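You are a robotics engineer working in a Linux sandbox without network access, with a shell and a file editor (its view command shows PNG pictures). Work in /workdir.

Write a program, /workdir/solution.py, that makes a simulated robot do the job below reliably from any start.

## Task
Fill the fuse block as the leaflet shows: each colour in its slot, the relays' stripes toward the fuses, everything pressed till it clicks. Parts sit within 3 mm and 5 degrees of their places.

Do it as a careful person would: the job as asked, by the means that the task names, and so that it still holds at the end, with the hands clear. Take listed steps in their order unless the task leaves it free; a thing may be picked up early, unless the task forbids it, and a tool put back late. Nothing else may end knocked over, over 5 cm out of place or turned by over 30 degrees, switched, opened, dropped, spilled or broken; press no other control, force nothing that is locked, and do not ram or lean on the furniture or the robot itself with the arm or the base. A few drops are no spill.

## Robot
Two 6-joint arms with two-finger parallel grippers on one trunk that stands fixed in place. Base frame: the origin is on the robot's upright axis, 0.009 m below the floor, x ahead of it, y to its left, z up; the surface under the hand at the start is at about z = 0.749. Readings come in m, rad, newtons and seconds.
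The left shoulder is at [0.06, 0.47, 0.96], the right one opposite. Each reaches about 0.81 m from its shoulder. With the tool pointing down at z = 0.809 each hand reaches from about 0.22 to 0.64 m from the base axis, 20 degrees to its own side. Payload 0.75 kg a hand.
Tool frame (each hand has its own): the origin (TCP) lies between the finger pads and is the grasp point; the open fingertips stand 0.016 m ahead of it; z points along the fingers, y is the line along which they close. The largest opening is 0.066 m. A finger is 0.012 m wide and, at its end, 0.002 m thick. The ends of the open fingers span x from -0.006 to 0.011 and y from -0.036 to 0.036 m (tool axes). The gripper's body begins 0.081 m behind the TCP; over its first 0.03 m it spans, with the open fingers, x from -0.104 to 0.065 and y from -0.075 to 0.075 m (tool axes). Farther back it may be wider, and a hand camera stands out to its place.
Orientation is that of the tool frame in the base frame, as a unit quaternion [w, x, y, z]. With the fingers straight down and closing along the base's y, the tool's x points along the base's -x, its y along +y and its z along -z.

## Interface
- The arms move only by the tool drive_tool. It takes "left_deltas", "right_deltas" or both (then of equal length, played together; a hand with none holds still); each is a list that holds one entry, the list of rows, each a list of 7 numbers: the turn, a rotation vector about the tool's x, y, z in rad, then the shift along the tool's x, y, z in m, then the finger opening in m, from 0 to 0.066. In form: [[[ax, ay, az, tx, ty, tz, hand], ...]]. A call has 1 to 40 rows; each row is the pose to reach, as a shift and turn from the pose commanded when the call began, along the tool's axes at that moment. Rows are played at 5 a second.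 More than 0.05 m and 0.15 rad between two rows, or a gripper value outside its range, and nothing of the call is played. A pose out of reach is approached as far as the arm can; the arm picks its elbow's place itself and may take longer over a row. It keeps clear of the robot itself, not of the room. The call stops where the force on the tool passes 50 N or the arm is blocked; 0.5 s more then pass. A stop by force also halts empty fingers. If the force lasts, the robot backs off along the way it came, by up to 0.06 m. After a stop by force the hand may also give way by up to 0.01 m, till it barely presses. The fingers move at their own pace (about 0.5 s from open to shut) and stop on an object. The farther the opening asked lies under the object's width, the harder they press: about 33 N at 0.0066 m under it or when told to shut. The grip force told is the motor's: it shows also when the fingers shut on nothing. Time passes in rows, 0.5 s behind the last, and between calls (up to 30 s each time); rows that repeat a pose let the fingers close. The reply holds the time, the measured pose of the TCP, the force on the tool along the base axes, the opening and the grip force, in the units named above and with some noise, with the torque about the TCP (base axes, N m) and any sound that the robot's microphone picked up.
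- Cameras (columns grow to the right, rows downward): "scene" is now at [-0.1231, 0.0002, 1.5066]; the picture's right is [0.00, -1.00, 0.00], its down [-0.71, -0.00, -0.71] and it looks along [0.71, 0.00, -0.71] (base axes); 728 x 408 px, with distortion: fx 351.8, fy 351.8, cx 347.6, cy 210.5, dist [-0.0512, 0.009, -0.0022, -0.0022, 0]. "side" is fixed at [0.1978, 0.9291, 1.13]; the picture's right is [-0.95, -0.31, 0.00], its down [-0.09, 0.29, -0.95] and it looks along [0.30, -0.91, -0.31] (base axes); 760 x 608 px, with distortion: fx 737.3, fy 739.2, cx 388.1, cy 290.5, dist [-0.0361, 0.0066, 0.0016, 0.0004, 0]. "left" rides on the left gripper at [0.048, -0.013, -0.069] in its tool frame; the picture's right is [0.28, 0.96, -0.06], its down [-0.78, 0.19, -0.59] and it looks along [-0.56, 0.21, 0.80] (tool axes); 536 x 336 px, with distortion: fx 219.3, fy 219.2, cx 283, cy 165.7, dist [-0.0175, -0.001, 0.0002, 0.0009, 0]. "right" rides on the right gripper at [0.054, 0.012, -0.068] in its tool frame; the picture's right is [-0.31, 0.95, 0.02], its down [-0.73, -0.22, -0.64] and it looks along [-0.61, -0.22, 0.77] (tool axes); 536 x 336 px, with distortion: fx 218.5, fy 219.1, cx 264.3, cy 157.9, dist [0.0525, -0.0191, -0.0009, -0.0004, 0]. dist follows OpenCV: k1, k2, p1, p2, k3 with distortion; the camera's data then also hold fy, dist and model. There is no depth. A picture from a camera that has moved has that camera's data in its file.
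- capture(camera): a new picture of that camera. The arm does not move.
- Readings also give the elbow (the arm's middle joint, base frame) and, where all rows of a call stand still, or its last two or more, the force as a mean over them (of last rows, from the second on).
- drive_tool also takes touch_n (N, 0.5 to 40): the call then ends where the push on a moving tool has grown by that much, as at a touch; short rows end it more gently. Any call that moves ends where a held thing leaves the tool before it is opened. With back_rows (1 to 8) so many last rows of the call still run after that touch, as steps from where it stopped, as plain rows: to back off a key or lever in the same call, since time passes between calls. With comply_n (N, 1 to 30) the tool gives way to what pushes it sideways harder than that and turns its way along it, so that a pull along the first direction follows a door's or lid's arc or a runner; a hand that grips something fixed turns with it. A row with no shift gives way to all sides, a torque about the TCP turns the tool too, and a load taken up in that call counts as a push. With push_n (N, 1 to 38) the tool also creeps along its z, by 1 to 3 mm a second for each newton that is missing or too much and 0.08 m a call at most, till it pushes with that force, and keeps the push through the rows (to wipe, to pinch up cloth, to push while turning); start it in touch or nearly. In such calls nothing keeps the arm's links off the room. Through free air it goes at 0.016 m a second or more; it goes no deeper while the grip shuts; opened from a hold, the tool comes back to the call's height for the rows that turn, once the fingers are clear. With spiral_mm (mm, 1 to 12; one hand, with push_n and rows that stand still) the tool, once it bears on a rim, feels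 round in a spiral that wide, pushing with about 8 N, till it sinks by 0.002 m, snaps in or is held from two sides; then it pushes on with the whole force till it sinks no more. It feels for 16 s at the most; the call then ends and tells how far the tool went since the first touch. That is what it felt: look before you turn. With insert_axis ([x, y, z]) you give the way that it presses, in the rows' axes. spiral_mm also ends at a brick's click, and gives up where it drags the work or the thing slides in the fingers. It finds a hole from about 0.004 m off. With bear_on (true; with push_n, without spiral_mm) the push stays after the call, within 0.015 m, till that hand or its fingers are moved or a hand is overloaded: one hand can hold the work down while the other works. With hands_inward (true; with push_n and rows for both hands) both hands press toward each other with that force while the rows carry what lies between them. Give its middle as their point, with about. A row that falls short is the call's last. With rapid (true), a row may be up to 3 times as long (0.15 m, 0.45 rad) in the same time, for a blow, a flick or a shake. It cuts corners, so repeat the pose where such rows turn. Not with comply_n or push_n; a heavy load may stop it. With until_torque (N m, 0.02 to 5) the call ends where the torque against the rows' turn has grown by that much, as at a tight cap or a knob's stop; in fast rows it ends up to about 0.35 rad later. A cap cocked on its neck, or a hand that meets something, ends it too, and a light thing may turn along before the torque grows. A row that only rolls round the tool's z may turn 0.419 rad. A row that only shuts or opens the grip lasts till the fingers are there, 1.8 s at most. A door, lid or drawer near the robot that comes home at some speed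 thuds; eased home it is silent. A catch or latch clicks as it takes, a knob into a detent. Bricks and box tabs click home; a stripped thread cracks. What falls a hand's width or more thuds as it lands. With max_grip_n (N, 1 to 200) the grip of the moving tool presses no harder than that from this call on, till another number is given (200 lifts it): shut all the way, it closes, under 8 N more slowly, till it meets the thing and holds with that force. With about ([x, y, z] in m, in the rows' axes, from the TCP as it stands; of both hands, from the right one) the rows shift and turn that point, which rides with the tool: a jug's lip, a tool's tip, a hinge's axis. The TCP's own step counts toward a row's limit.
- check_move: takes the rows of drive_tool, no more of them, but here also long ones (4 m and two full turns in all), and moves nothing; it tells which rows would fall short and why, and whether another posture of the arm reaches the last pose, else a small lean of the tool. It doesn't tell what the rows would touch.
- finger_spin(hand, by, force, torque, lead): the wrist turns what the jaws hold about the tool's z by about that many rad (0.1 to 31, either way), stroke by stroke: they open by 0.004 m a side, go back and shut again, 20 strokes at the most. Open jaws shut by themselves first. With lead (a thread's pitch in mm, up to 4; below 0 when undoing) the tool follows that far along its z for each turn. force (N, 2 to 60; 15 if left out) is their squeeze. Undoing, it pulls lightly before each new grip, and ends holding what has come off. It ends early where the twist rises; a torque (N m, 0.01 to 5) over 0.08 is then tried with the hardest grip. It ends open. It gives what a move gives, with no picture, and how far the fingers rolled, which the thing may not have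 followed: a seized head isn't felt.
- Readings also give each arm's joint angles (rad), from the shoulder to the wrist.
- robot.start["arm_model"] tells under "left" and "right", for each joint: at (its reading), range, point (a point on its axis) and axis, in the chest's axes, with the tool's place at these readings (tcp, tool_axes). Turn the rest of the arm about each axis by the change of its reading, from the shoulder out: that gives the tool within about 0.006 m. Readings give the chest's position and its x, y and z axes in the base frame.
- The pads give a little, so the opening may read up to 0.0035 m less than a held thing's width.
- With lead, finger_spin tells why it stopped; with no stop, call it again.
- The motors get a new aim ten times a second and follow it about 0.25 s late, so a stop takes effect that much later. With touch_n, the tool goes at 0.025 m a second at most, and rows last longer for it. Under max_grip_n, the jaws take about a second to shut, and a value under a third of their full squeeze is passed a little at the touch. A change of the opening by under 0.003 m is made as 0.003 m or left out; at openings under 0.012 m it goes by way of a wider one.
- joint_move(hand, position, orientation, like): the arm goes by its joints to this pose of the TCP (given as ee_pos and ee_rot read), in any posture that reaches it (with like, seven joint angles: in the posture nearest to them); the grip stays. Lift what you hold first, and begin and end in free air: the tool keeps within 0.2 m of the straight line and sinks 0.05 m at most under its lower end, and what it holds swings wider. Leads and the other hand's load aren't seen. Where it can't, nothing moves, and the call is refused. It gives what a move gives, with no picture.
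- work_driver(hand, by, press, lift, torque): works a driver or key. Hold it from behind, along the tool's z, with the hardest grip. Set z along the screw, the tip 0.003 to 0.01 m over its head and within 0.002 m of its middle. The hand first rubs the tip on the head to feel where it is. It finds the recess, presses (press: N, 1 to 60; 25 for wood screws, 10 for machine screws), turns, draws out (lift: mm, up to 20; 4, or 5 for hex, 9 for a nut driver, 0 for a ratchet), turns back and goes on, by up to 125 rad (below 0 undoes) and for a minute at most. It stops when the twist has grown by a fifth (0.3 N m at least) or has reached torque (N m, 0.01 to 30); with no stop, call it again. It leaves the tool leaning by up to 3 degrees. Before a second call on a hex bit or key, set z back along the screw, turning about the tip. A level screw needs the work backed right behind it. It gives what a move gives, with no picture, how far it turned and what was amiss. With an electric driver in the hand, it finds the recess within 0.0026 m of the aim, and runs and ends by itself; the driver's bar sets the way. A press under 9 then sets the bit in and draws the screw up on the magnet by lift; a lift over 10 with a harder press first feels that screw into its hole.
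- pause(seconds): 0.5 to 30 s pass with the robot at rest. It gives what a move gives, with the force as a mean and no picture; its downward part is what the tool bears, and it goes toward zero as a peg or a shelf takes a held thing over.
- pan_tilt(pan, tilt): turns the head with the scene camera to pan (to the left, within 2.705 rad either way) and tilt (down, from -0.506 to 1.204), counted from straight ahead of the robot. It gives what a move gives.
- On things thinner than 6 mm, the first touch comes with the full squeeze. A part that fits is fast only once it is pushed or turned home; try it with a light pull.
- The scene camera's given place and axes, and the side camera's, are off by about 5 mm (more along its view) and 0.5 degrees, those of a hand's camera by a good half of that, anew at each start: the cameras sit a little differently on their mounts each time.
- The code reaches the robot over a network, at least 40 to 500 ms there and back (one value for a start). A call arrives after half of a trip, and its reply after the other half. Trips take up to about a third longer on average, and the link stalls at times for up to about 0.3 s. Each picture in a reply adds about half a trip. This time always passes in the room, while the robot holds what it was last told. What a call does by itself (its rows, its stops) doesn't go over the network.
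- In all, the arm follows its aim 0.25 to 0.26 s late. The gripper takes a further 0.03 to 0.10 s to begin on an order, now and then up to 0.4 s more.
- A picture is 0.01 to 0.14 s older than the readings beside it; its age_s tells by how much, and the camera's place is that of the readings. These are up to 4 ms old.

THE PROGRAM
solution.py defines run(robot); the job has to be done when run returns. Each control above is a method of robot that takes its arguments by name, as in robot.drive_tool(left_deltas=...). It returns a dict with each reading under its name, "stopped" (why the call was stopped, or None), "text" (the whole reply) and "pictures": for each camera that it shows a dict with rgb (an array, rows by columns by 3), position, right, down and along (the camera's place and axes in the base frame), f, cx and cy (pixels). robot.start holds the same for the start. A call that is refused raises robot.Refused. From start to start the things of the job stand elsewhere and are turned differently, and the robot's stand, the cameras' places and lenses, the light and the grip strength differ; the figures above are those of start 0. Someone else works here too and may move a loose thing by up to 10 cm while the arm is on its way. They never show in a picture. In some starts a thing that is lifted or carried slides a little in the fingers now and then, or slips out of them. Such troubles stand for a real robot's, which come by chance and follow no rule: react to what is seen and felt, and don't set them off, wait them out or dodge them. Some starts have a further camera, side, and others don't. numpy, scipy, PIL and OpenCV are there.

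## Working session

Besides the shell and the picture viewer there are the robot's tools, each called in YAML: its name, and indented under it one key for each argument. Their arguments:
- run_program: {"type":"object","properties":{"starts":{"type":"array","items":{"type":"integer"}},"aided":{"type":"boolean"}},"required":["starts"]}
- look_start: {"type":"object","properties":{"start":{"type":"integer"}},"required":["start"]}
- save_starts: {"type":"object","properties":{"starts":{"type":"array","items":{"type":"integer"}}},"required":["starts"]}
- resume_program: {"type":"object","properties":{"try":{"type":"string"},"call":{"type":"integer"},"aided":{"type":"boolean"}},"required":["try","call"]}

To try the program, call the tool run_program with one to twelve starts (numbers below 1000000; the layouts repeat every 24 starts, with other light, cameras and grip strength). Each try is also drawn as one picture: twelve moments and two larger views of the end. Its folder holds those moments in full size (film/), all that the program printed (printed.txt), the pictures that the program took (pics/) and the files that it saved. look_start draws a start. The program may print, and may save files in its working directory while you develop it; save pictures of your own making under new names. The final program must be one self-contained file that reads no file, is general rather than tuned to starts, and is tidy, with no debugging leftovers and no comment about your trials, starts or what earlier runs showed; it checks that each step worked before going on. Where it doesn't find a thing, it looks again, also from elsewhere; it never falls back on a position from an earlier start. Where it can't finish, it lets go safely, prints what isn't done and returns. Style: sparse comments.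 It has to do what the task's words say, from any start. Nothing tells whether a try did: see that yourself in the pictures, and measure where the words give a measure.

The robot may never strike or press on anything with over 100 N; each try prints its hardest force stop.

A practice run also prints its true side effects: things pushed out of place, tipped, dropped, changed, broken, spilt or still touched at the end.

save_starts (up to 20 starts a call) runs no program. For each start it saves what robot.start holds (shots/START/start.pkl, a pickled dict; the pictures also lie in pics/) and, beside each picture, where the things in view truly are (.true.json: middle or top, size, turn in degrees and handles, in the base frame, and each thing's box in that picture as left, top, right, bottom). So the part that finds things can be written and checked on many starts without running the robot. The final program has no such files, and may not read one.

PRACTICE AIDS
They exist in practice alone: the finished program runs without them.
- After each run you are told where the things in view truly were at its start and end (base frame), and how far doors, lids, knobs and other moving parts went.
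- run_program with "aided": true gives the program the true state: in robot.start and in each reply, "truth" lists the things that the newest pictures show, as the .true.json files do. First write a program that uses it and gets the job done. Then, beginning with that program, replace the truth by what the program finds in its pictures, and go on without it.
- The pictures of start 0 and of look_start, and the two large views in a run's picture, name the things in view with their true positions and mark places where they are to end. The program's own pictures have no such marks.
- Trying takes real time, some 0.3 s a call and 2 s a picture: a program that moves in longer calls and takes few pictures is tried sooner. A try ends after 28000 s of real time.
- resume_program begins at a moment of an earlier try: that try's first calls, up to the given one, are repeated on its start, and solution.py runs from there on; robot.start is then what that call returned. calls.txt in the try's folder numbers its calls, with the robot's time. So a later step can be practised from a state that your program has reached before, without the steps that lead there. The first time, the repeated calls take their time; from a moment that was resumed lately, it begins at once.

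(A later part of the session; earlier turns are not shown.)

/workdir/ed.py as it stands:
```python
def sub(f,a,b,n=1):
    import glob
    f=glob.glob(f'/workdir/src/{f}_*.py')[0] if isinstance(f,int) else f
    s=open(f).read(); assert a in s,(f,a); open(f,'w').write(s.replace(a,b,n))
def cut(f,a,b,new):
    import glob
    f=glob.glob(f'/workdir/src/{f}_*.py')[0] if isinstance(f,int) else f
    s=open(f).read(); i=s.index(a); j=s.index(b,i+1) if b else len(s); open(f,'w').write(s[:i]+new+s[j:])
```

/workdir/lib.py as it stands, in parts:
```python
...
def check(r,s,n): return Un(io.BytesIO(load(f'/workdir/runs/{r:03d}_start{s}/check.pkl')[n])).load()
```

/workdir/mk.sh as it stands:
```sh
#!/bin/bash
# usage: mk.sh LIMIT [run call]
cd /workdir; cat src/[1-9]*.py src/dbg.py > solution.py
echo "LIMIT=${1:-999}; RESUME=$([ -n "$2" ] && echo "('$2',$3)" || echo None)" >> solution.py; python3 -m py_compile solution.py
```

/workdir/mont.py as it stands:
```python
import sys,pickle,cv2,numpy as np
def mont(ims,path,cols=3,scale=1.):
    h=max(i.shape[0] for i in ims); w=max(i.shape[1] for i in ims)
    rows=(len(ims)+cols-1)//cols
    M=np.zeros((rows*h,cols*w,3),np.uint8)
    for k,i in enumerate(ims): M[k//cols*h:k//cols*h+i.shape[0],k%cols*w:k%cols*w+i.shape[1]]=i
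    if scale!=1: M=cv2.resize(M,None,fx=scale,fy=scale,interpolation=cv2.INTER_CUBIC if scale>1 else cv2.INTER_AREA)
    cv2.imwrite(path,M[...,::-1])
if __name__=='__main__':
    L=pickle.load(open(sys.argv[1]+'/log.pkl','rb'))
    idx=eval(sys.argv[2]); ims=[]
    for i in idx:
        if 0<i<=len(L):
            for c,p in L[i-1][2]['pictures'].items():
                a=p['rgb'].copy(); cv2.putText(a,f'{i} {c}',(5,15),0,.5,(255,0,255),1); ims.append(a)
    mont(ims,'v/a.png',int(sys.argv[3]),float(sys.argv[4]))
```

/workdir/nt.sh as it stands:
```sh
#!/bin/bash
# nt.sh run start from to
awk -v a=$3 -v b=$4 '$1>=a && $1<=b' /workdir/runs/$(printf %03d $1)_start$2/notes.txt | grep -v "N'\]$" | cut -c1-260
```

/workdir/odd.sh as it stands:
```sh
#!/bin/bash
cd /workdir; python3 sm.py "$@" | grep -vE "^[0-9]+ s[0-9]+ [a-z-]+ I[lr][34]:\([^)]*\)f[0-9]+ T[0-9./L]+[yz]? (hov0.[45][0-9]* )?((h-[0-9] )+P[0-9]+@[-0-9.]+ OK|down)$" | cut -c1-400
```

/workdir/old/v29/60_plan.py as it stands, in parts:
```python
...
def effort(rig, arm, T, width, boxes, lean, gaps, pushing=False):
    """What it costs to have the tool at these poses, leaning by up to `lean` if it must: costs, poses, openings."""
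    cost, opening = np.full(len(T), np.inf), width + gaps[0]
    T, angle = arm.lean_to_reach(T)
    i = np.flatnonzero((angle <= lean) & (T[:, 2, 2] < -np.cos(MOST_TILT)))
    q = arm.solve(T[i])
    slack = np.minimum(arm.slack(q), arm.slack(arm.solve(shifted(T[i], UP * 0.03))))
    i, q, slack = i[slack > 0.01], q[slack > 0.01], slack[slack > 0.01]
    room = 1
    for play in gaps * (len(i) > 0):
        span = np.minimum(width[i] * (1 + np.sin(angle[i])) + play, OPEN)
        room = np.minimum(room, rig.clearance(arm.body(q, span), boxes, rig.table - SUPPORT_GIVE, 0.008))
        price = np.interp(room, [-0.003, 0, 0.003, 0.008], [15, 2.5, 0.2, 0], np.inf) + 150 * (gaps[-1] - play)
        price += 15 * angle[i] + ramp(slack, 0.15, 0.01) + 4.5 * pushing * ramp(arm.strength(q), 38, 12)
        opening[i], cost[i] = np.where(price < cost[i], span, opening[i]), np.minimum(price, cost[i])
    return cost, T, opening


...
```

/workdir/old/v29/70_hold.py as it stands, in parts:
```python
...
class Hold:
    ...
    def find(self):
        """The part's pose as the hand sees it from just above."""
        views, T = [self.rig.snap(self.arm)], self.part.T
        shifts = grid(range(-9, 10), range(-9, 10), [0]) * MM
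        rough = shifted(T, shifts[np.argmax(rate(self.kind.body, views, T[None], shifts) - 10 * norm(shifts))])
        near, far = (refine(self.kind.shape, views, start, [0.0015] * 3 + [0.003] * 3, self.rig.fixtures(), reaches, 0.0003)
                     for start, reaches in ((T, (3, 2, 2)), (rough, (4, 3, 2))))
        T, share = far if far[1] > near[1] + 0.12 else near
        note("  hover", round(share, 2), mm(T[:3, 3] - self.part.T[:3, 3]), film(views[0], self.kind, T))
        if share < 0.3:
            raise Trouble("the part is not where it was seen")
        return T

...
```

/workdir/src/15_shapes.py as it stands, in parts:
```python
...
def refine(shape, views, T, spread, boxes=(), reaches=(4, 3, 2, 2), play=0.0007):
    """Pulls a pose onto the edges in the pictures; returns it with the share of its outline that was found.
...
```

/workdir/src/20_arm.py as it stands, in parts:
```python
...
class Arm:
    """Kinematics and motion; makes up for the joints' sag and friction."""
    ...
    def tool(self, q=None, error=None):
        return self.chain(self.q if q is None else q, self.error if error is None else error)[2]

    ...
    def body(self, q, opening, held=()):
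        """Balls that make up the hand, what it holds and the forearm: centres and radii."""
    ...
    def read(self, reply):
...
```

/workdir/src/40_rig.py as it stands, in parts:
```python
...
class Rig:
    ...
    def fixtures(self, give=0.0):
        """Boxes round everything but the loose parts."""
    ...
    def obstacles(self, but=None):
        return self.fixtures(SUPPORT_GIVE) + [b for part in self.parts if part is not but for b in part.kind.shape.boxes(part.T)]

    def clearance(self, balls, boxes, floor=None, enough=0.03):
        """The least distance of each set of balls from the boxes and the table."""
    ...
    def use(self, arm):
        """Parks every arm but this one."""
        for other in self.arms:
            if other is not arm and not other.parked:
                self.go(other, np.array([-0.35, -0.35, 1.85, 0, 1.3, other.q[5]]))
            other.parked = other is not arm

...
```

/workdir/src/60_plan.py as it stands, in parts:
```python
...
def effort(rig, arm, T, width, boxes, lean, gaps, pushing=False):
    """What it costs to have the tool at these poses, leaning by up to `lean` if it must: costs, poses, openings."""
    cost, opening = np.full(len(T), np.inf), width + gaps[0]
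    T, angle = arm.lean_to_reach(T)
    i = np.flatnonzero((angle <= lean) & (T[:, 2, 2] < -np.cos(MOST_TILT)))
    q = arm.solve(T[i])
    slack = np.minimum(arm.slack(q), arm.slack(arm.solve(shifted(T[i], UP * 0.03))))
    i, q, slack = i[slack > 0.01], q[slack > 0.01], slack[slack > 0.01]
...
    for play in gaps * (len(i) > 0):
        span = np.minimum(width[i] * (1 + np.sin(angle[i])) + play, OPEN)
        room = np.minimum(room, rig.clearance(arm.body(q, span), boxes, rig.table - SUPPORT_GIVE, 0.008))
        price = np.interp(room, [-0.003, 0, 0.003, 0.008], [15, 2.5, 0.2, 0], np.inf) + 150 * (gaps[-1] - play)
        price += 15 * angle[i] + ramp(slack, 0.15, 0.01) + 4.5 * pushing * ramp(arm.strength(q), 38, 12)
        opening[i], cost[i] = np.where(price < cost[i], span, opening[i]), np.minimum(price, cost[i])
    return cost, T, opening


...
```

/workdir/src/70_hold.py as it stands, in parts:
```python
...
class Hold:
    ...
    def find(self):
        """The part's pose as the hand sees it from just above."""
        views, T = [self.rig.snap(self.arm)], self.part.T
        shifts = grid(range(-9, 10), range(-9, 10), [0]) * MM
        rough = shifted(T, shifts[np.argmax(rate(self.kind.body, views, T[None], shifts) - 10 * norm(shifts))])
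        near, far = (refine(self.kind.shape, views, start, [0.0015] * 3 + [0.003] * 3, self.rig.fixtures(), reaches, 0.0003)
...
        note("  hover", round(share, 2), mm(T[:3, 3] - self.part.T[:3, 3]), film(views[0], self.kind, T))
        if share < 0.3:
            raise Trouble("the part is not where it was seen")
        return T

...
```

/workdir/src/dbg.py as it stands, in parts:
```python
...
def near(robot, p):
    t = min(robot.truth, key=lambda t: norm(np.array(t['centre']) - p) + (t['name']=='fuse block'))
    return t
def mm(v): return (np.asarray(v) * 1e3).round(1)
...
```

```bash
cd /workdir && mkdir -p old/v29 && cp src/* old/v29/ 2>/dev/null; python3 - <<'E'
from ed import *
sub(60,"    room = 1\n","    room = rig.clearance(arm.body(q, width[i]), boxes, 0, 0.008) if pushing and len(i) else 1\n")
sub(70,"for start, reaches in ((T, (3, 2, 2)), (rough, (4, 3, 2))))\n        T, share = far if far[1] > near[1] + 0.12 else near","for start, reaches in ((T, (4, 3, 2)), (rough, (4, 3, 2))))\n        T, share = far if far[1] > near[1] + 0.14 else near")
sub(70,"""        near, far = (refine(self.kind.shape, views, start, [0.0015] * 3 + [0.003] * 3, self.rig.fixtures(), reaches, 0.0003)
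                     for start, reaches in ((T, (4, 3, 2)), (rough, (4, 3, 2))))""","""        near, far = (refine(self.kind.shape, views, start, [0.0015] * 3 + [0.003] * 3, self.rig.fixtures(), reaches, 0.0003)
                     for start, reaches in ((T, (3, 2, 2)), (rough, (5, 3, 2))))""")
E
./mk.sh 80; time python3 t11.py 2>&1 | cut -c1-330
```

```text
1 46 63 13.7[1 e1.5 alone13.7 empty13.7 [ 0.62 -0.22] -0.0]
0 51 78 17.3[12 e3.4 alone17.3 empty17.3 [0.71 0.28] 0.0]
2 36 70 17.4z[11 e1.7 alone17.4 empty17.4 [0.71 0.25] -0.0]
3 36 55
4 32 57 14.8zA[16 e2.6 alone14.8 empty14.8 [0.63 0.11] -0.0]
5 33 63
6 41 87 10.0[1 e0.2 alone8.6 empty10.0 [ 0.39 -0.25] 0.0] 12.4zA[11 e0.2 alone12.2 empty12.4 [0.57 0.1 ] -0.1]
7 42 84 11.5[1 e0.2 alone6.6 empty11.4 [0.38 0.4 ] -0.0] 20.9[2 e7.2 alone18.6 empty20.8 [ 0.73 -0.18] 0.0] 11.3z[4 e2.1 alone11.1 empty10.6 [ 0.64 -0.19] -0.0]
8 46 87 16.9[0 e0.5 alone16.8 empty16.9 [ 0.68 -0.24] 0.0] 16.9[1 e0.4 alone16.9 empty16.8 [ 0.74 -0.36] 0.0] 10.3z[2 e0.0 alone10.3 empty10.2 [ 0.41 -0.14] 0.0] 3.1[3 e0.1 alone3.1 empty3.1 [ 0.57 -0.28] 1.0]
9 48 69 13.4[4 e0.2 alone13.4 empty12.7 [ 0.57 -0.27] -1.0] 15.5z[16 e6.0 alone15.5 empty15.5 [0.57 0.1 ] -0.0]
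12 44 60
11 79 124 14.2[6 e0.1 alone14.2 empty7.6 [0.45 0.43] -0.0] 20.4[7 e0.2 alone20.4 empty7.8 [0.57 0.24] -0.2] 14.8z[10 e0.2 alone14.8 empty9.1 [0.26 0.3 ] -0.0] 10.8[12 e0.3 alone10.8 empty8.3 [0.66 0.45] -0.0] 12.0[14 e0.2 alone12.0 empty7.2 [0.39 0.26] 0.0]
13 40 82 16.4[1 e3.3 alone16.4 empty16.3 [ 0.69 -0.24] 0.0] 11.3[3 e1.1 alone9.3 empty11.2 [ 0.55 -0.16] 1.0]
14 56 119 17.7[0 e0.4 alone17.7 empty17.7 [ 0.68 -0.42] 0.0] 11.2[1 e1.4 alone10.7 empty10.3 [ 0.54 -0.34] 1.0] 11.6[8 e2.3 alone8.3 empty11.6 [0.59 0.17] 1.0] 12.1zA[11 e0.2 alone12.1 empty12.1 [0.7  0.35] -0.0] 11.1z[15 e1.9 alone11.1 empty11.1 [0.71 0.22] -0.0]
15 48 70 12.0[0 e0.0 alone12.0 empty12.0 [0.38 0.02] -0.0]
16 36 63
17 45 66 12.6[0 e0.0 alone12.6 empty12.6 [ 0.7  -0.32] -0.0]
19 44 83 12.1zA[8 e0.2 alone12.2 empty12.1 [0.7  0.38] 0.0]
18 60 92 10.5zA[5 e0.5 alone10.5 empty10.5 [ 0.71 -0.19] -0.0] 11.4z[14 e1.5 alone11.4 empty11.4 [0.54 0.28] -0.0]
20 43 81 15.5[1 e2.7 alone15.5 empty15.3 [ 0.69 -0.28] 0.0]
21 42 72
23 41 68 10.9[3 e3.0 alone10.9 empty9.6 [ 0.62 -0.35] -0.0]
22 44 74 8.0[3 e0.3 alone8.0 empty8.0 [ 0.53 -0.18] 1.0]
34 38 74 24.5zA[9 e11.9 alone16.7 empty24.5 [0.61 0.04] 0.0]
real	9m19.922s
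user	17m51.347s
sys	0m1.272s
```

run_program:
  starts: [33,36,37,38,39,41]

```text
start 33: the program ran to its end; ended at 1320 s after 814 calls; force stops 0; side effects: none; picture: runs/030_start33/film.png
truly, at the start (base frame, m): fuse block middle [0.537, -0.085, 0.779], turned -108.0 degrees; cube relay middle [0.404, -0.411, 0.767], turned -125.0 degrees; cube relay middle [0.475, -0.358, 0.774], turned -120.0 degrees; cube relay middle [0.502, -0.31, 0.774], turned -120.0 degrees; cube relay middle [0.634, -0.334, 0.759], turned -173.0 degrees; cube relay middle [0.557, -0.286, 0.759], turned -87.0 degrees; flasher can middle [0.446, -0.486, 0.76], turned -157.0 degrees; blade fuse middle [0.407, 0.025, 0.75], turned -23.0 degrees; blade fuse middle [0.676, 0.334, 0.75], turned -84.0 degrees; blade fuse middle [0.573, 0.102, 0.75], turned -19.0 degrees; blade fuse middle [0.541, 0.377, 0.75], turned 81.0 degrees; blade fuse middle [0.442, 0.121, 0.75], turned -52.0 degrees; blade fuse middle [0.394, 0.293, 0.75], turned 26.0 degrees; blade fuse middle [0.58, 0.216, 0.772], turned -109.0 degrees; blade fuse middle [0.622, 0.202, 0.772], turned -109.0 degrees; blade fuse middle [0.566, 0.262, 0.77], turned 61.0 degrees
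truly, at the end (base frame, m): fuse block middle [0.537, -0.085, 0.779], turned -108.0 degrees; cube relay middle [0.582, -0.076, 0.803], turned -108.0 degrees; cube relay middle [0.554, -0.162, 0.803], turned -108.0 degrees; cube relay middle [0.61, 0.009, 0.803], turned -107.0 degrees; cube relay middle [0.568, -0.119, 0.803], turned -108.0 degrees; cube relay middle [0.596, -0.034, 0.803], turned -109.0 degrees; flasher can middle [0.54, -0.205, 0.806], turned -108.0 degrees; blade fuse middle [0.49, -0.094, 0.801], turned 72.0 degrees; blade fuse middle [0.552, -0.019, 0.801], turned 72.0 degrees; blade fuse middle [0.476, -0.137, 0.801], turned 72.0 degrees; blade fuse middle [0.524, -0.105, 0.801], turned 72.0 degrees; blade fuse middle [0.51, -0.148, 0.801], turned 72.0 degrees; blade fuse middle [0.496, -0.191, 0.801], turned 72.0 degrees; blade fuse middle [0.532, 0.035, 0.801], turned -108.0 degrees; blade fuse middle [0.518, -0.008, 0.801], turned -108.0 degrees; blade fuse middle [0.504, -0.05, 0.801], turned 72.0 degrees
A step failed: the grip missed
18 of 18 parts are seated.
steps 29

start 36: the program ran to its end; ended at 1575 s after 843 calls; force stops 0; side effects: none; picture: runs/030_start36/film.png
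truly, at the start (base frame, m): fuse block middle [0.489, 0.005, 0.778], turned -85.0 degrees; cube relay middle [0.412, -0.3, 0.758], turned -162.0 degrees; cube relay middle [0.422, 0.26, 0.766], turned 143.0 degrees; cube relay middle [0.458, 0.352, 0.772], turned -137.0 degrees; cube relay middle [0.385, -0.111, 0.758], turned -171.0 degrees; cube relay middle [0.698, -0.295, 0.758], turned -58.0 degrees; flasher can middle [0.548, -0.371, 0.759], turned 37.0 degrees; blade fuse middle [0.599, 0.239, 0.748], turned 123.0 degrees; blade fuse middle [0.631, 0.393, 0.748], turned -16.0 degrees; blade fuse middle [0.471, 0.423, 0.748], turned -6.0 degrees; blade fuse middle [0.321, 0.247, 0.748], turned -34.0 degrees; blade fuse middle [0.438, 0.191, 0.748], turned -95.0 degrees; blade fuse middle [0.328, 0.066, 0.748], turned 24.0 degrees; blade fuse middle [0.513, -0.261, 0.771], turned -75.0 degrees; blade fuse middle [0.528, -0.236, 0.763], turned 105.0 degrees; blade fuse middle [0.289, 0.346, 0.748], turned -122.0 degrees
truly, at the end (base frame, m): fuse block middle [0.489, 0.005, 0.778], turned -85.0 degrees; cube relay middle [0.527, 0.03, 0.802], turned -85.0 degrees; cube relay middle [0.534, -0.059, 0.802], turned -86.0 degrees; cube relay middle [0.52, 0.12, 0.802], turned -87.0 degrees; cube relay middle [0.531, -0.014, 0.802], turned -85.0 degrees; cube relay middle [0.523, 0.075, 0.802], turned -86.0 degrees; flasher can middle [0.538, -0.104, 0.805], turned -84.0 degrees; blade fuse middle [0.474, 0.117, 0.799], turned 95.0 degrees; blade fuse middle [0.477, 0.072, 0.799], turned 95.0 degrees; blade fuse middle [0.481, 0.027, 0.799], turned 95.0 degrees; blade fuse middle [0.485, -0.018, 0.799], turned 95.0 degrees; blade fuse middle [0.442,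 0.069, 0.799], turned 95.0 degrees; blade fuse middle [0.492, -0.108, 0.799], turned 95.0 degrees; blade fuse middle [0.438, 0.113, 0.799], turned 95.0 degrees; blade fuse middle [0.488, -0.063, 0.799], turned -85.0 degrees; blade fuse middle [0.445, 0.024, 0.799], turned 95.0 degrees
18 of 18 parts are seated.
steps 25

start 37: the program ran to its end; ended at 1304 s after 776 calls; force stops 1, the hardest at 50 N; side effects: none; picture: runs/030_start37/film.png
truly, at the start (base frame, m): fuse block middle [0.542, 0.064, 0.776], turned -85.0 degrees; cube relay middle [0.653, -0.368, 0.756], turned -44.0 degrees; cube relay middle [0.55, -0.206, 0.771], turned -50.0 degrees; cube relay middle [0.545, -0.151, 0.771], turned -137.0 degrees; cube relay middle [0.403, -0.21, 0.756], turned 14.0 degrees; cube relay middle [0.687, -0.236, 0.756], turned 146.0 degrees; flasher can middle [0.423, -0.165, 0.757], turned -78.0 degrees; blade fuse middle [0.381, 0.392, 0.753], turned -147.0 degrees; blade fuse middle [0.439, 0.407, 0.751], turned 112.0 degrees; blade fuse middle [0.584, 0.419, 0.746], turned -84.0 degrees; blade fuse middle [0.332, 0.214, 0.746], turned -171.0 degrees; blade fuse middle [0.428, -0.001, 0.746], turned -171.0 degrees; blade fuse middle [0.448, 0.25, 0.761], turned 97.0 degrees; blade fuse middle [0.461, 0.312, 0.769], turned -83.0 degrees; blade fuse middle [0.505, 0.317, 0.769], turned -83.0 degrees; blade fuse middle [0.69, 0.375, 0.746], turned -110.0 degrees
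truly, at the end (base frame, m): fuse block middle [0.539, -0.004, 0.776], turned -79.0 degrees; cube relay middle [0.557, 0.114, 0.8], turned -79.0 degrees; cube relay middle [0.591, -0.063, 0.8], turned -79.0 degrees; cube relay middle [0.583, -0.019, 0.8], turned -79.0 degrees; cube relay middle [0.574, 0.025, 0.8], turned -79.0 degrees; cube relay middle [0.565, 0.069, 0.8], turned -79.0 degrees; flasher can middle [0.6, -0.107, 0.803], turned -81.0 degrees; blade fuse middle [0.502, -0.034, 0.797], turned 101.0 degrees; blade fuse middle [0.52, 0.061, 0.797], turned 101.0 degrees; blade fuse middle [0.511, -0.078, 0.797], turned 101.0 degrees; blade fuse middle [0.537, -0.027, 0.797], turned 101.0 degrees; blade fuse middle [0.485, 0.054, 0.797], turned 101.0 degrees; blade fuse middle [0.555, -0.116, 0.797], turned 101.0 degrees; blade fuse middle [0.493, 0.01, 0.797], turned 101.0 degrees; blade fuse middle [0.546, -0.072, 0.797], turned -79.0 degrees; blade fuse middle [0.476, 0.098, 0.797], turned 101.0 degrees
A step failed: stopped in row 4 (right hand): the force on the tool passed its limit at 50 N (the readings are from after the stop); the commanded pose is now the measured one
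18 of 18 parts are seated.
steps 25

start 38: the program ran to its end; ended at 1697 s after 920 calls; force stops 0; side effects: none; picture: runs/030_start38/film.png
truly, at the start (base frame, m): fuse block middle [0.578, -0.075, 0.766], turned -89.0 degrees; cube relay middle [0.679, -0.412, 0.746], turned 129.0 degrees; cube relay middle [0.541, -0.333, 0.76], turned 149.0 degrees; cube relay middle [0.537, -0.278, 0.76], turned -86.0 degrees; cube relay middle [0.671, -0.332, 0.746], turned 52.0 degrees; cube relay middle [0.475, -0.304, 0.754], turned -62.0 degrees; flasher can middle [0.405, -0.233, 0.747], turned -3.0 degrees; blade fuse middle [0.712, 0.216, 0.736], turned 180.0 degrees; blade fuse middle [0.687, 0.354, 0.736], turned 100.0 degrees; blade fuse middle [0.459, 0.39, 0.736], turned 86.0 degrees; blade fuse middle [0.731, 0.282, 0.736], turned -135.0 degrees; blade fuse middle [0.365, 0.016, 0.736], turned -55.0 degrees; blade fuse middle [0.489, 0.1, 0.736], turned -24.0 degrees; blade fuse middle [0.526, 0.214, 0.759], turned -84.0 degrees; blade fuse middle [0.57, 0.219, 0.759], turned -84.0 degrees; blade fuse middle [0.544, 0.411, 0.736], turned 162.0 degrees
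truly, at the end (base frame, m): fuse block middle [0.578, -0.075, 0.766], turned -89.0 degrees; cube relay middle [0.616, 0.038, 0.789], turned -89.0 degrees; cube relay middle [0.617, -0.007, 0.789], turned -89.0 degrees; cube relay middle [0.618, -0.052, 0.79], turned -88.0 degrees; cube relay middle [0.619, -0.097, 0.79], turned -89.0 degrees; cube relay middle [0.62, -0.142, 0.789], turned -88.0 degrees; flasher can middle [0.621, -0.187, 0.793], turned -88.0 degrees; blade fuse middle [0.537, -0.099, 0.787], turned 91.0 degrees; blade fuse middle [0.575, -0.188, 0.787], turned 91.0 degrees; blade fuse middle [0.572, -0.053, 0.787], turned 91.0 degrees; blade fuse middle [0.536, -0.054, 0.787], turned 91.0 degrees; blade fuse middle [0.574, -0.143, 0.787], turned 91.0 degrees; blade fuse middle [0.571, -0.008, 0.787], turned 91.0 degrees; blade fuse middle [0.534, 0.037, 0.787], turned -89.0 degrees; blade fuse middle [0.535, -0.008, 0.787], turned -89.0 degrees; blade fuse middle [0.573, -0.098, 0.787], turned 91.0 degrees
A step failed: the part is not where it was seen
18 of 18 parts are seated.
steps 30

start 39: the program ran to its end; ended at 1435 s after 825 calls; force stops 0; side effects: none; picture: runs/030_start39/film.png
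truly, at the start (base frame, m): fuse block middle [0.503, 0.088, 0.778], turned -91.0 degrees; cube relay middle [0.374, 0.026, 0.758], turned 168.0 degrees; cube relay middle [0.483, -0.128, 0.772], turned -89.0 degrees; cube relay middle [0.484, -0.183, 0.772], turned 39.0 degrees; cube relay middle [0.365, -0.186, 0.758], turned -9.0 degrees; cube relay middle [0.369, -0.081, 0.758], turned 49.0 degrees; flasher can middle [0.608, -0.174, 0.759], turned -134.0 degrees; blade fuse middle [0.535, 0.52, 0.748], turned 175.0 degrees; blade fuse middle [0.418, 0.247, 0.751], turned -169.0 degrees; blade fuse middle [0.461, 0.455, 0.751], turned -163.0 degrees; blade fuse middle [0.333, 0.439, 0.748], turned 77.0 degrees; blade fuse middle [0.616, 0.44, 0.748], turned 102.0 degrees; blade fuse middle [0.696, 0.419, 0.748], turned -16.0 degrees; blade fuse middle [0.447, 0.356, 0.771], turned -81.0 degrees; blade fuse middle [0.491, 0.363, 0.771], turned -79.0 degrees; blade fuse middle [0.364, 0.304, 0.748], turned -69.0 degrees
truly, at the end (base frame, m): fuse block middle [0.503, 0.088, 0.778], turned -91.0 degrees; cube relay middle [0.545, 0.199, 0.801], turned -91.0 degrees; cube relay middle [0.542, 0.019, 0.801], turned -91.0 degrees; cube relay middle [0.543, 0.109, 0.801], turned -92.0 degrees; cube relay middle [0.543, 0.064, 0.801], turned -91.0 degrees; cube relay middle [0.544, 0.155, 0.801], turned -92.0 degrees; flasher can middle [0.541, -0.026, 0.804], turned -91.0 degrees; blade fuse middle [0.461, 0.066, 0.799], turned 89.0 degrees; blade fuse middle [0.495, -0.024, 0.799], turned 89.0 degrees; blade fuse middle [0.46, 0.021, 0.799], turned 89.0 degrees; blade fuse middle [0.463, 0.201, 0.799], turned 89.0 degrees; blade fuse middle [0.462, 0.156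, 0.799], turned 89.0 degrees; blade fuse middle [0.498, 0.156, 0.799], turned 89.0 degrees; blade fuse middle [0.497, 0.066, 0.799], turned -91.0 degrees; blade fuse middle [0.496, 0.021, 0.799], turned -91.0 degrees; blade fuse middle [0.461, 0.111, 0.799], turned 89.0 degrees
18 of 18 parts are seated.
steps 27

start 41: the program ran to its end; ended at 1470 s after 794 calls; force stops 0; side effects: none; picture: runs/030_start41/film.png
truly, at the start (base frame, m): fuse block middle [0.501, 0.01, 0.772], turned -82.0 degrees; cube relay middle [0.689, -0.32, 0.752], turned 163.0 degrees; cube relay middle [0.471, 0.334, 0.766], turned -83.0 degrees; cube relay middle [0.478, 0.28, 0.766], turned -83.0 degrees; cube relay middle [0.397, -0.121, 0.752], turned -11.0 degrees; cube relay middle [0.571, -0.352, 0.752], turned 3.0 degrees; flasher can middle [0.407, -0.216, 0.753], turned 77.0 degrees; blade fuse middle [0.338, 0.07, 0.742], turned 84.0 degrees; blade fuse middle [0.522, 0.476, 0.742], turned -100.0 degrees; blade fuse middle [0.356, 0.137, 0.742], turned -1.0 degrees; blade fuse middle [0.684, 0.38, 0.742], turned 5.0 degrees; blade fuse middle [0.277, 0.256, 0.742], turned 166.0 degrees; blade fuse middle [0.446, 0.412, 0.742], turned 98.0 degrees; blade fuse middle [0.524, -0.251, 0.765], turned -89.0 degrees; blade fuse middle [0.568, -0.25, 0.765], turned -89.0 degrees; blade fuse middle [0.323, 0.322, 0.742], turned 11.0 degrees
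truly, at the end (base frame, m): fuse block middle [0.501, 0.01, 0.772], turned -83.0 degrees; cube relay middle [0.526, 0.126, 0.795], turned -83.0 degrees; cube relay middle [0.532, 0.082, 0.795], turned -82.0 degrees; cube relay middle [0.538, 0.037, 0.795], turned -83.0 degrees; cube relay middle [0.543, -0.008, 0.795], turned -83.0 degrees; cube relay middle [0.549, -0.052, 0.796], turned -83.0 degrees; flasher can middle [0.555, -0.097, 0.798], turned -82.0 degrees; blade fuse middle [0.48, 0.121, 0.794], turned 97.0 degrees; blade fuse middle [0.509, -0.103, 0.793], turned 97.0 degrees; blade fuse middle [0.492, 0.031, 0.793], turned 97.0 degrees; blade fuse middle [0.445, 0.116, 0.793], turned 97.0 degrees; blade fuse middle [0.451, 0.071, 0.793], turned 97.0 degrees; blade fuse middle [0.486, 0.076, 0.793], turned 97.0 degrees; blade fuse middle [0.498, -0.014, 0.793], turned -83.0 degrees; blade fuse middle [0.504, -0.058, 0.793], turned -83.0 degrees; blade fuse middle [0.456, 0.027, 0.793], turned 97.0 degrees
18 of 18 parts are seated.
steps 26
```

```bash
cd /workdir; for d in runs/030_*; do echo $d $(grep -c snap $d/notes.txt) $(grep -c "pop" $d/notes.txt) $(grep -c thud $d/notes.txt); done; ./odd.sh 30
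```

```text
runs/030_start33 18 0 0
runs/030_start36 18 0 0
runs/030_start37 18 0 0
runs/030_start38 18 0 0
runs/030_start39 18 0 0
runs/030_start41 18 0 0
## runs/030_start33 799 1291.7 ==== seat 0 relay black cpu 207 wall 1889 rss 745
128 s0 bla-relay Il3:(0.27,0.03,t91,w0.89)f12 T0.6/31/60 h-2 h-3 P27@5.0 TWIST 2 1.1 OK
161 s1 whi-relay Ir3:white-relay(0.56,-0.28,t90,w0.91)>Nonef19 stock
554 s13 red-fuse Il3:(0.62,0.21,t0,w0.91)f112 T0.9/34/34 h0 h-2 P27@0.9 OK
671 s16 ora-fuse Il3:(0.57,0.10,t90,w0.92)f140 T14.6/7/90/L7z TROUBLE the grip missed
688 s16 ora-fuse Il5:(0.57,0.08,t90,w0.37)f144 stock
799 s0 bla-relay
## runs/030_start36 828 1544.7 ==== seat 0 relay black cpu 224 wall 2461 rss 744
293 s0 bla-relay Il3:(0.46,0.35,t1,w0.87)f50 T0.4/20/20 h-2 h-2 P27@5.6 TWIST 2 5.7 TWIST -2 1.2 OK
647 s13 red-fuse Il3:(0.43,0.19,t90,w0.86)f130 T4.8/30/60 h2 h1 h0 h-0 FAILED h1 h0 h-0 h-1 FAILED h1 h1 h-0 h-1 FAILED h0 h0 h-0 h-1 P27@3.1 OK
717 s12 yel-fuse stock
828 s0 bla-relay
## runs/030_start37 771 1296.8 ==== seat 0 relay black cpu 179 wall 1976 rss 745
82 s5 whi-can Ir3:(0.43,-0.17,t90,w0.92)f0 T2.2/30/60 h-1 h-4 P12@8.0 TWIST 7 -0.0 OK
163 s3 bla-relay Il3:(0.27,0.00,t90,w0.94)f19 T1.2/30/60 h1 h1 h1 h-4 P20@2.3 OK
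771 s0 bla-relay # drive_tool ['stopped in row 4 (right hand): the force on the tool passed its limit at 50 N (the readings are from after the stop TROUBLE stopped in row 4 (right hand): the force on the tool
## runs/030_start38 905 1665.3 ==== seat 0 relay black cpu 241 wall 2466 rss 744
110 s1 whi-relay Ir3:(0.54,-0.34,t0,w0.99)f7 T10.7/34/34 h-2 h-2 h-2 P27@9.1 TWIST 2 9.5 TWIST -2 5.3 P33@5.3 h-6 TAMP 0.75 f15 P20@824.6 P27@823.3 P33@822.9 P38@822.8 P43@822.7 TAMPED False [1.7 1.2 1.6] TAMP 0.57 f16 P20@828.3 P27@823.5 TAMPED True [ 3.2 -1.3 1.6] OK
272 s3 bla-relay Ir3:(0.66,-0.34,t90,w0.94)f41 T6.8/40/50 h-4 P20@5.5 TWIST 2 5.0 P33@5.0 h-7 TAMP 0.77 f49 P20@825.8 P27@825.0 P33@824.8 P38@821.9 TAMPED True [ 0.9 1.2 -1.4] OK
317 s4 whi-relay Ir3:(0.47,-0.31,t90,w0.88)f50 T6.8/49/41 held0.46f56 h-4 P27@-0.4 OK
368 s7 gre-fuse Ir3:(0.27,-0.00,t90,w0.91)f62 T1.7/40/50 hov0.01 TROUBLE the part is not where it was seen
377 s7 gre-fuse Ir3:green-fuse(0.27,-0.00,t90,w0.91)>Nonef66 stock stock
529 s9 yel-fuse Ir3:(0.27,-0.00,t90,w0.89)f100 T1.2/52/38 h-1 h-1 h-1 P27@5.1 TWIST 2 5.2 TWIST -2 1.0 OK
905 s0 bla-relay
## runs/030_start39 810 1406.9 ==== seat 0 relay black cpu 235 wall 2220 rss 744
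164 s3 bla-relay Il3:(0.27,-0.00,t90,w0.90)f19 T0.6/52/38 held0.47f23 h-2 h-4 P33@0.5 OK
271 s1 whi-relay Il3:(0.27,0.00,t90,w0.88)f43 T0.6/52/38 h-2 h-3 P27@5.9 TWIST 2 5.1 TWIST -2 3.4 P33@2.2 OK
781 s17 red-cap Ir3:(0.45,-0.33,t0,w0.93)f159 T0.8/44/44 h0 h-6 P20@1.8 OK
810 s0 bla-relay
## runs/030_start41 779 1439.5 ==== seat 0 relay black cpu 227 wall 2135 rss 745
101 s5 whi-can Ir3:(0.27,0.00,t90,w0.85)f5 T0.4/43/47 h-1 h-2 P12@10.0 TWIST 7 8.5 TWIST -7 7.4 TWIST 14 -2.0 P20@-2.2 h-11 TAMP 0.81 f13 P20@837.2 TAMPED True [ 1.8 -0.4 1.7] OK
141 s3 bla-relay Ir3:(0.39,-0.12,t90,w0.94)f14 T6.1/40/50 h-4 P20@6.7 TWIST 2 6.3 TWIST -2 5.4 P33@5.5 h-7 TAMP 0.8 f22 P20@831.9 P27@828.1 TAMPED True [-0.5 -2.9 -0.4] OK
779 s0 bla-relay
```

View /workdir/runs/030_start37/film.png

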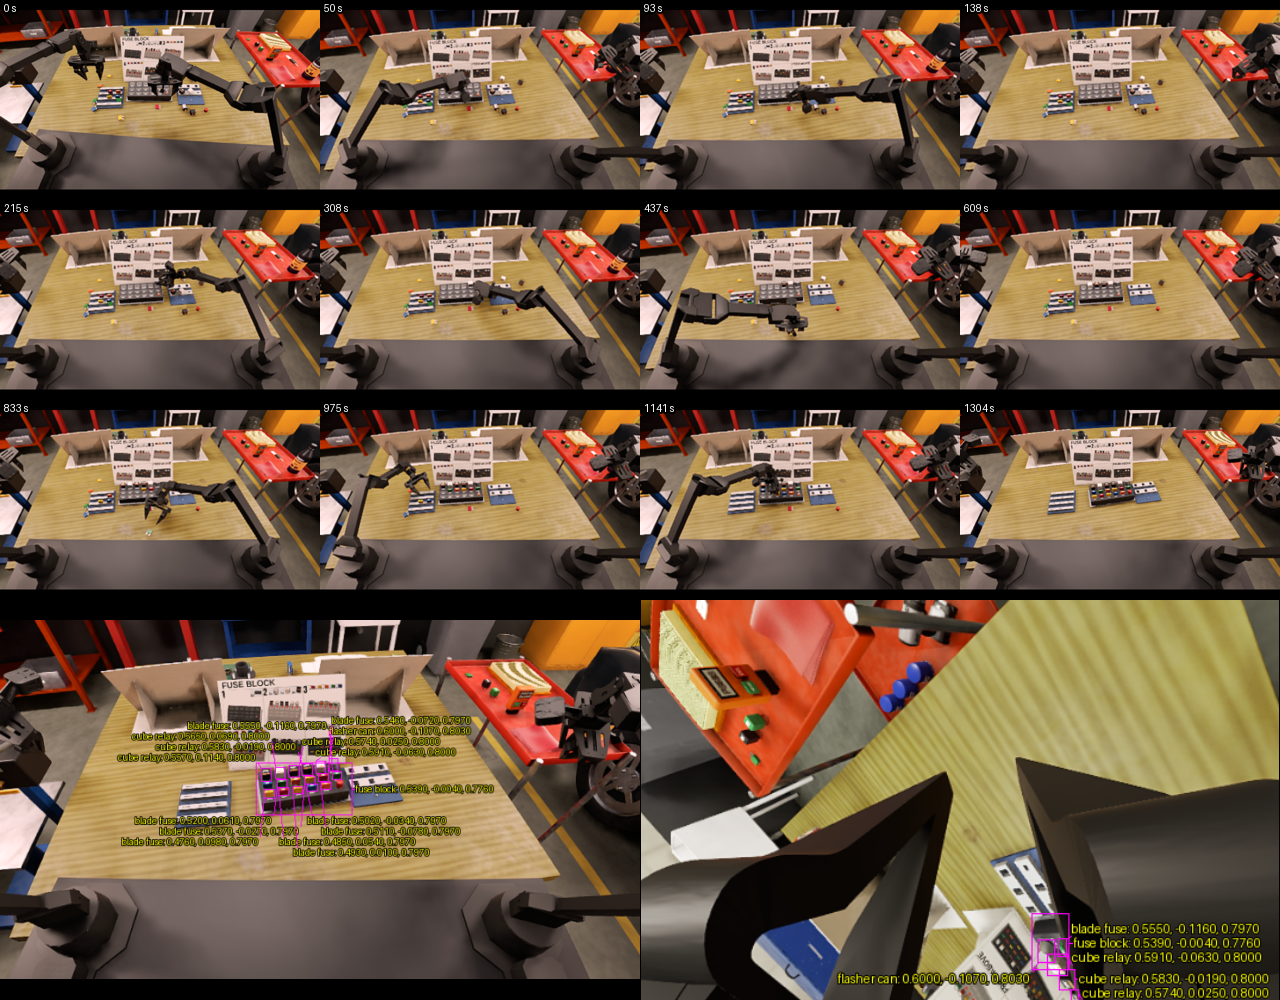

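```bash
cd /workdir && ./nt.sh 30 37 745 800; tail -12 runs/030_start37/calls.txt | cut -c1-600; ls runs/030_start37 runs/030_start37/film; ls runs/030_start37/pics | tail
```

```text
746 1260.4  inspect right 3 red-cap(0.42,-0.30,t0,w0.95) -> red-cap(0.42,-0.30,t0,w0.93) [-0.3 -0.4 -0.1] 0.96 11 f149 f150 f151
746 1260.4  take 0.8 tilt 44 44 lean 0  [0. 0. 1.] 22.0 35.0
748 1264.3   hover 0.89 [ 0.1  0.1 -0.1] f152
749 1265.8     settle [0.4 0.4 1.5]
750 1267.7     settle [-0.3  0.   0.3]
751 1268.7   shut -1.9 [-0.2 -0.  -0.6 -2.9 -5.8  3.2]
753 1270.7   held 0.83 [ 0.1 -0.2  0. ] [0. 0. 0.] f153
755 1273.8   held 0.82 [0.1 0.1 0.1] [0. 0. 0.] f154
755 1273.8   block 4 1.5 [-0.1 -0.2  0.   5.2]
757 1275.9   held 0.79 [ 0.  -0.1  0. ] [-0.  0. -0.] f155
757 1275.9   block 6 1.2 [-0.1  0.3 -0.   1. ]
758 1277.6     settle [-0.1 -2.5 -0.5]
759 1278.6     settle [1.7 0.4 0.3]
760 1279.7     settle [ 1.5 -0.2  0.5]
761 1281.1     settle [ 0.9 -0.7 -0.4]
762 1282.2     settle [-0.2 -1.  -0.3]
763 1283.2     settle [-1.2 -0.2  0.6]
764 1285.1   height -0.2 [1.6 0.5] False
765 1289.7   height -7.1 [-0.4 -0.4] False
766 1290.8   press 12 3.0 [7.7, 6.1, 4.2] 118 False
767 1291.8   press 20 2.2 [1.0, 2.0, 18.0] 117 False
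768 1292.8    # drive_tool ['heard: snap']
768 1292.8   press 27 1.2 [0.1, 0.7, 25.3] 116 True
771 1296.8 SEATED 17
771 1296.8 ==== seat 0 relay black cpu 179 wall 1976 rss 745
772 1298.2    # drive_tool ['stopped in row 4 (right hand): the force on the tool passed its limit at 50 N (the readings are from after the stop); the commanded pose is now the measured one']
772 1298.2 TROUBLE stopped in row 4 (right hand): the force on the tool passed its limit at 50 N (the readings are from after the stop); the commanded pose is now the measured one 
765 1289.7 s drive_tool
766 1290.8 s drive_tool
767 1291.8 s drive_tool
768 1292.8 s drive_tool
769 1293.7 s drive_tool
770 1294.8 s drive_tool
771 1296.8 s drive_tool
772 1298.2 s drive_tool
773 1299.4 s drive_tool
774 1300.3 s joint_move
775 1303.5 s drive_tool
776 1304.4 s joint_move
runs/030_start37:
calls.txt
check.pkl
film
film.pkl
film.png
notes.txt
pics
printed.txt
solution.py

runs/030_start37/film:
00_0s.png
01_50s.png
02_93s.png
03_138s.png
04_215s.png
05_308s.png
06_437s.png
07_609s.png
08_833s.png
09_975s.png
10_1141s.png
11_1304s.png
799_right.json
799_right.png
801_right.json
801_right.png
807_right.json
807_right.png
809_right.json
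809_right.png
811_right.json
811_right.png
```

```bash
cd /workdir && cat lib.py; cat fv.py; grep -n "passed its limit" runs/02[0-9]_*/notes.txt | cut -c1-200
```

```text
import os; os.environ["OPENBLAS_NUM_THREADS"]="1"
import glob,json,sys
for f in sorted(glob.glob('/workdir/src/[1-9]*.py'))+['/workdir/src/dbg.py']: exec(compile(open(f).read(),f,'exec'))
from mont import mont
S=[0,24,1,25,2,3,4,5,6,7,8,9,34,11,12,13,14,15,16,17,18,19,20,21,22,23]
def truth(s):
    T={}
    for f in glob.glob(f'/workdir/shots/{s}/pics/*.true.json'):
        for t in json.load(open(f))['things']: T[tuple(t['centre'])]=t
    return list(T.values())
def start(s): return pickle.load(open(f'/workdir/shots/{s}/start.pkl','rb'))
class Fake:
    def __init__(s,n): s.start=start(n) if isinstance(n,int) else n

import os
if os.path.exists('/workdir/v/a.png'): os.remove('/workdir/v/a.png')
RUNS={int(d.split('start')[1]):d for d in sorted(glob.glob('/workdir/runs/01[678]_*'))}
def data(s): return load(RUNS[s]+'/data.pkl')
def prep(s):
    D=data(s); rig=D['rig']
    for v in D['cal']+D['leaf']+D['survey']+[v for t,vs in D['close'] for v in vs]+[D['scene'],D['scene2']]: v.T=rig.camera(v)
    return D,rig
def pmap(f,xs):
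    import multiprocessing as mp
    with mp.get_context('fork').Pool(2) as p: return p.map(f,xs,1)
cv2.setNumThreads(0)
def prep2(s):
    D,rig=prep(s); grey={}
    D['all']=D['cal']+D['leaf']+D['survey']+[v for t,vs in D['close'] for v in vs]+[D['scene'],D['scene2']]
    P=apply(rig.block(),grid((-90,-45,0,45,90),(-60,-50,-40,-25,-5,10,40,60),[0])*MM)
    for arm in rig.arms+[None]:
        grey[arm]=np.median([np.median(sample(v.rgb,v.project(P))[v.shows(v.project(P))],0) for v in D['cal']+[D['scene']] if v.arm is arm],0)
    for v in D['all']: v.grey=grey[v.arm]
    f=f'/workdir/cache/trays{s}.pkl'
    if not os.path.exists(f): pickle.dump([(TRAYS.index(sh),T) for sh,T in find_trays(rig,D['scene'],D['survey'])],open(f,'wb'))
    rig.trays=[(TRAYS[i],T) for i,T in pickle.load(open(f,'rb'))]
    rig.cast=0.
    f=f'/workdir/cache/leaf{s}.pkl'
    if not os.path.exists(f): rig.fit_leaflet(D['survey']+D['leaf']+[D['scene']]); pickle.dump(rig.leaflet,open(f,'wb'))
    rig.leaflet=pickle.load(open(f,'rb'))
    return D,rig
PAL=np.array([(255,0,0),(255,128,0),(255,255,0),(0,255,0),(0,80,255),(200,0,255),(255,255,255)])
def pv(v): return np.clip(v.paints@PAL,0,255).astype(np.uint8)
def check(r,s,n): return Un(io.BytesIO(load(f'/workdir/runs/{r:03d}_start{s}/check.pkl')[n])).load()
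# fv.py [-s size] [-f] run:idx,idx-idx ...
exec(open('lib.py').read())
def unfilm(v):
    v=copy.copy(v); v.rgb=cv2.imdecode(v.rgb,1); v.paints=v.hidden=cv2.imdecode(v.hidden,0); return v
if __name__=='__main__':
    ims=[]; size=160; full=False; half=.032; bare=False
    for a in sys.argv[1:]:
        if a=='-f': full=True; continue
        if a=='-b': bare=True; continue
        if a[:2]=='-s': size=int(a[2:]); continue
        if a[:2]=='-h': half=float(a[2:]); continue
        r,ix=a.split(':'); r,s=r.split('/'); F=load(f'runs/{int(r):03d}_start{s}/film.pkl')
        for x in ix.split(','):
            x=x.split('-')
            for i in range(int(x[0]),min(len(F),int(x[-1])+1)):
                v,k,T=F[i]; v=unfilm(v)
                if full:
                    im=v.rgb.copy(); bare or draw(im,k.shape,v,T); cv2.putText(im,f'{s}:{i}',(2,12),0,.45,(255,0,255),1); ims.append(im)
                else: ims.append(crop(v,T[:3,3],[] if bare else [(k.shape,T)],size,half,f'{s}:{i}'))
    mont(ims,'v/a.png',min(len(ims),3 if full else 1600//size))
runs/022_start1/notes.txt:412:605 1074.5    # drive_tool ['stops so far: 1, the hardest at 94 N', 'stopped in row 2 (left hand): the force on the tool passed its limit at 94 N (the readings are from a
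runs/022_start1/notes.txt:582:727 1276.2    # drive_tool ['stops so far: 2, the hardest at 94 N', 'stopped in row 2 (right hand): the force on the tool passed its limit at 55 N (the readings are from 
runs/025_start19/notes.txt:235:339 608.4    # drive_tool ['heard: snap', 'stopped in row 2 (left hand): the force on the tool passed its limit at 50 N (the readings are from after the stop); the comma
```

```bash
cd /workdir && cat > t60.py <<'E'
exec(open('lib.py').read())
job=check(30,37,771); rig=job.rig; arm=rig.arms[1]
for a in rig.arms: a.error=rig.state[rig.share[a]]
print('block',rig.state[:4],'q',arm.q,'aim',arm.aim,'instep',arm.in_step,'width',arm.width,arm.grip)
print(arm.tool()); print('err',arm.error[:6])
def swing(postures,pace=1):
    print('postures',np.array(postures))
    Arm.swing(arm,postures,pace)
def follow(path,**k):
    for q in path: print(q.round(3),arm.tool(q)[:3,3].round(3),mm(rig.clearance(arm.body(q,arm.width),rig.obstacles())))
    raise SystemExit
arm.swing=swing; arm.follow=follow
rig.use(rig.arms[0])
E
python3 t60.py
```

```text
block [ 0.5437  0.0592  0.7903 -1.4854] q [ 0.934   0.8838  1.169  -0.768   0.9666 -1.546 ] aim [ 0.9308  0.7745  1.1535 -0.7674  0.9903 -1.552 ] instep True width 0.0281 0.026
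[[ 0.7425 -0.144   0.6542  0.4975]
 [-0.0696 -0.9879 -0.1385 -0.0599]
 [ 0.6663  0.0573 -0.7435  0.8116]
 [ 0.      0.      0.      1.    ]]
err [ 0.0218  0.0033  0.0123 -0.0832 -0.0285 -0.0384]
postures [[ 0.934   0.8838  1.169  -0.768   0.9666 -1.546 ]
 [-0.35   -0.35    1.85    0.      1.3    -1.546 ]
 [-0.35   -0.35    1.85    0.      1.3    -1.546 ]]
[ 0.885  0.837  1.195 -0.739  0.979 -1.546] [ 0.512 -0.084  0.828] 4.5
[ 0.787  0.742  1.247 -0.68   1.005 -1.546] [ 0.536 -0.136  0.86 ] 30.0
[ 0.688  0.648  1.299 -0.621  1.03  -1.546] [ 0.553 -0.189  0.891] 30.0
[ 0.59   0.553  1.352 -0.562  1.056 -1.546] [ 0.561 -0.242  0.92 ] 30.0
[ 0.492  0.459  1.404 -0.503  1.082 -1.546] [ 0.562 -0.295  0.947] 30.0
[ 0.393  0.364  1.456 -0.445  1.107 -1.546] [ 0.556 -0.346  0.972] 30.0
[ 0.295  0.27   1.508 -0.386  1.133 -1.546] [ 0.543 -0.394  0.995] 30.0
[ 0.197  0.175  1.56  -0.327  1.158 -1.546] [ 0.524 -0.439  1.017] 30.0
[ 0.098  0.081  1.612 -0.268  1.184 -1.546] [ 0.501 -0.478  1.036] 30.0
[-0.    -0.014  1.664 -0.209  1.209 -1.546] [ 0.473 -0.512  1.053] 30.0
[-0.098 -0.108  1.717 -0.151  1.235 -1.546] [ 0.442 -0.541  1.068] 30.0
[-0.197 -0.203  1.769 -0.092  1.26  -1.546] [ 0.41  -0.563  1.081] 30.0
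[-0.287 -0.29   1.817 -0.038  1.284 -1.546] [ 0.379 -0.579  1.09 ] 30.0
[-0.338 -0.339  1.844 -0.007  1.297 -1.546] [ 0.362 -0.585  1.095] 30.0
[-0.35  -0.35   1.85   0.     1.3   -1.546] [ 0.358 -0.587  1.096] 30.0
```

```bash
cd /workdir && cat > solution.py <<'E'
import numpy as np
def run(robot):
    print(robot.start["text"])
    print(robot.pause(seconds=0.5)["text"])
    for c in ("right","scene","side"):
        try:
            r=robot.capture(camera=c)
            if c=="right": print([t for t in r.get("truth",[]) ])
        except Exception as e: print(e)
E
```

```text
(no output)
```

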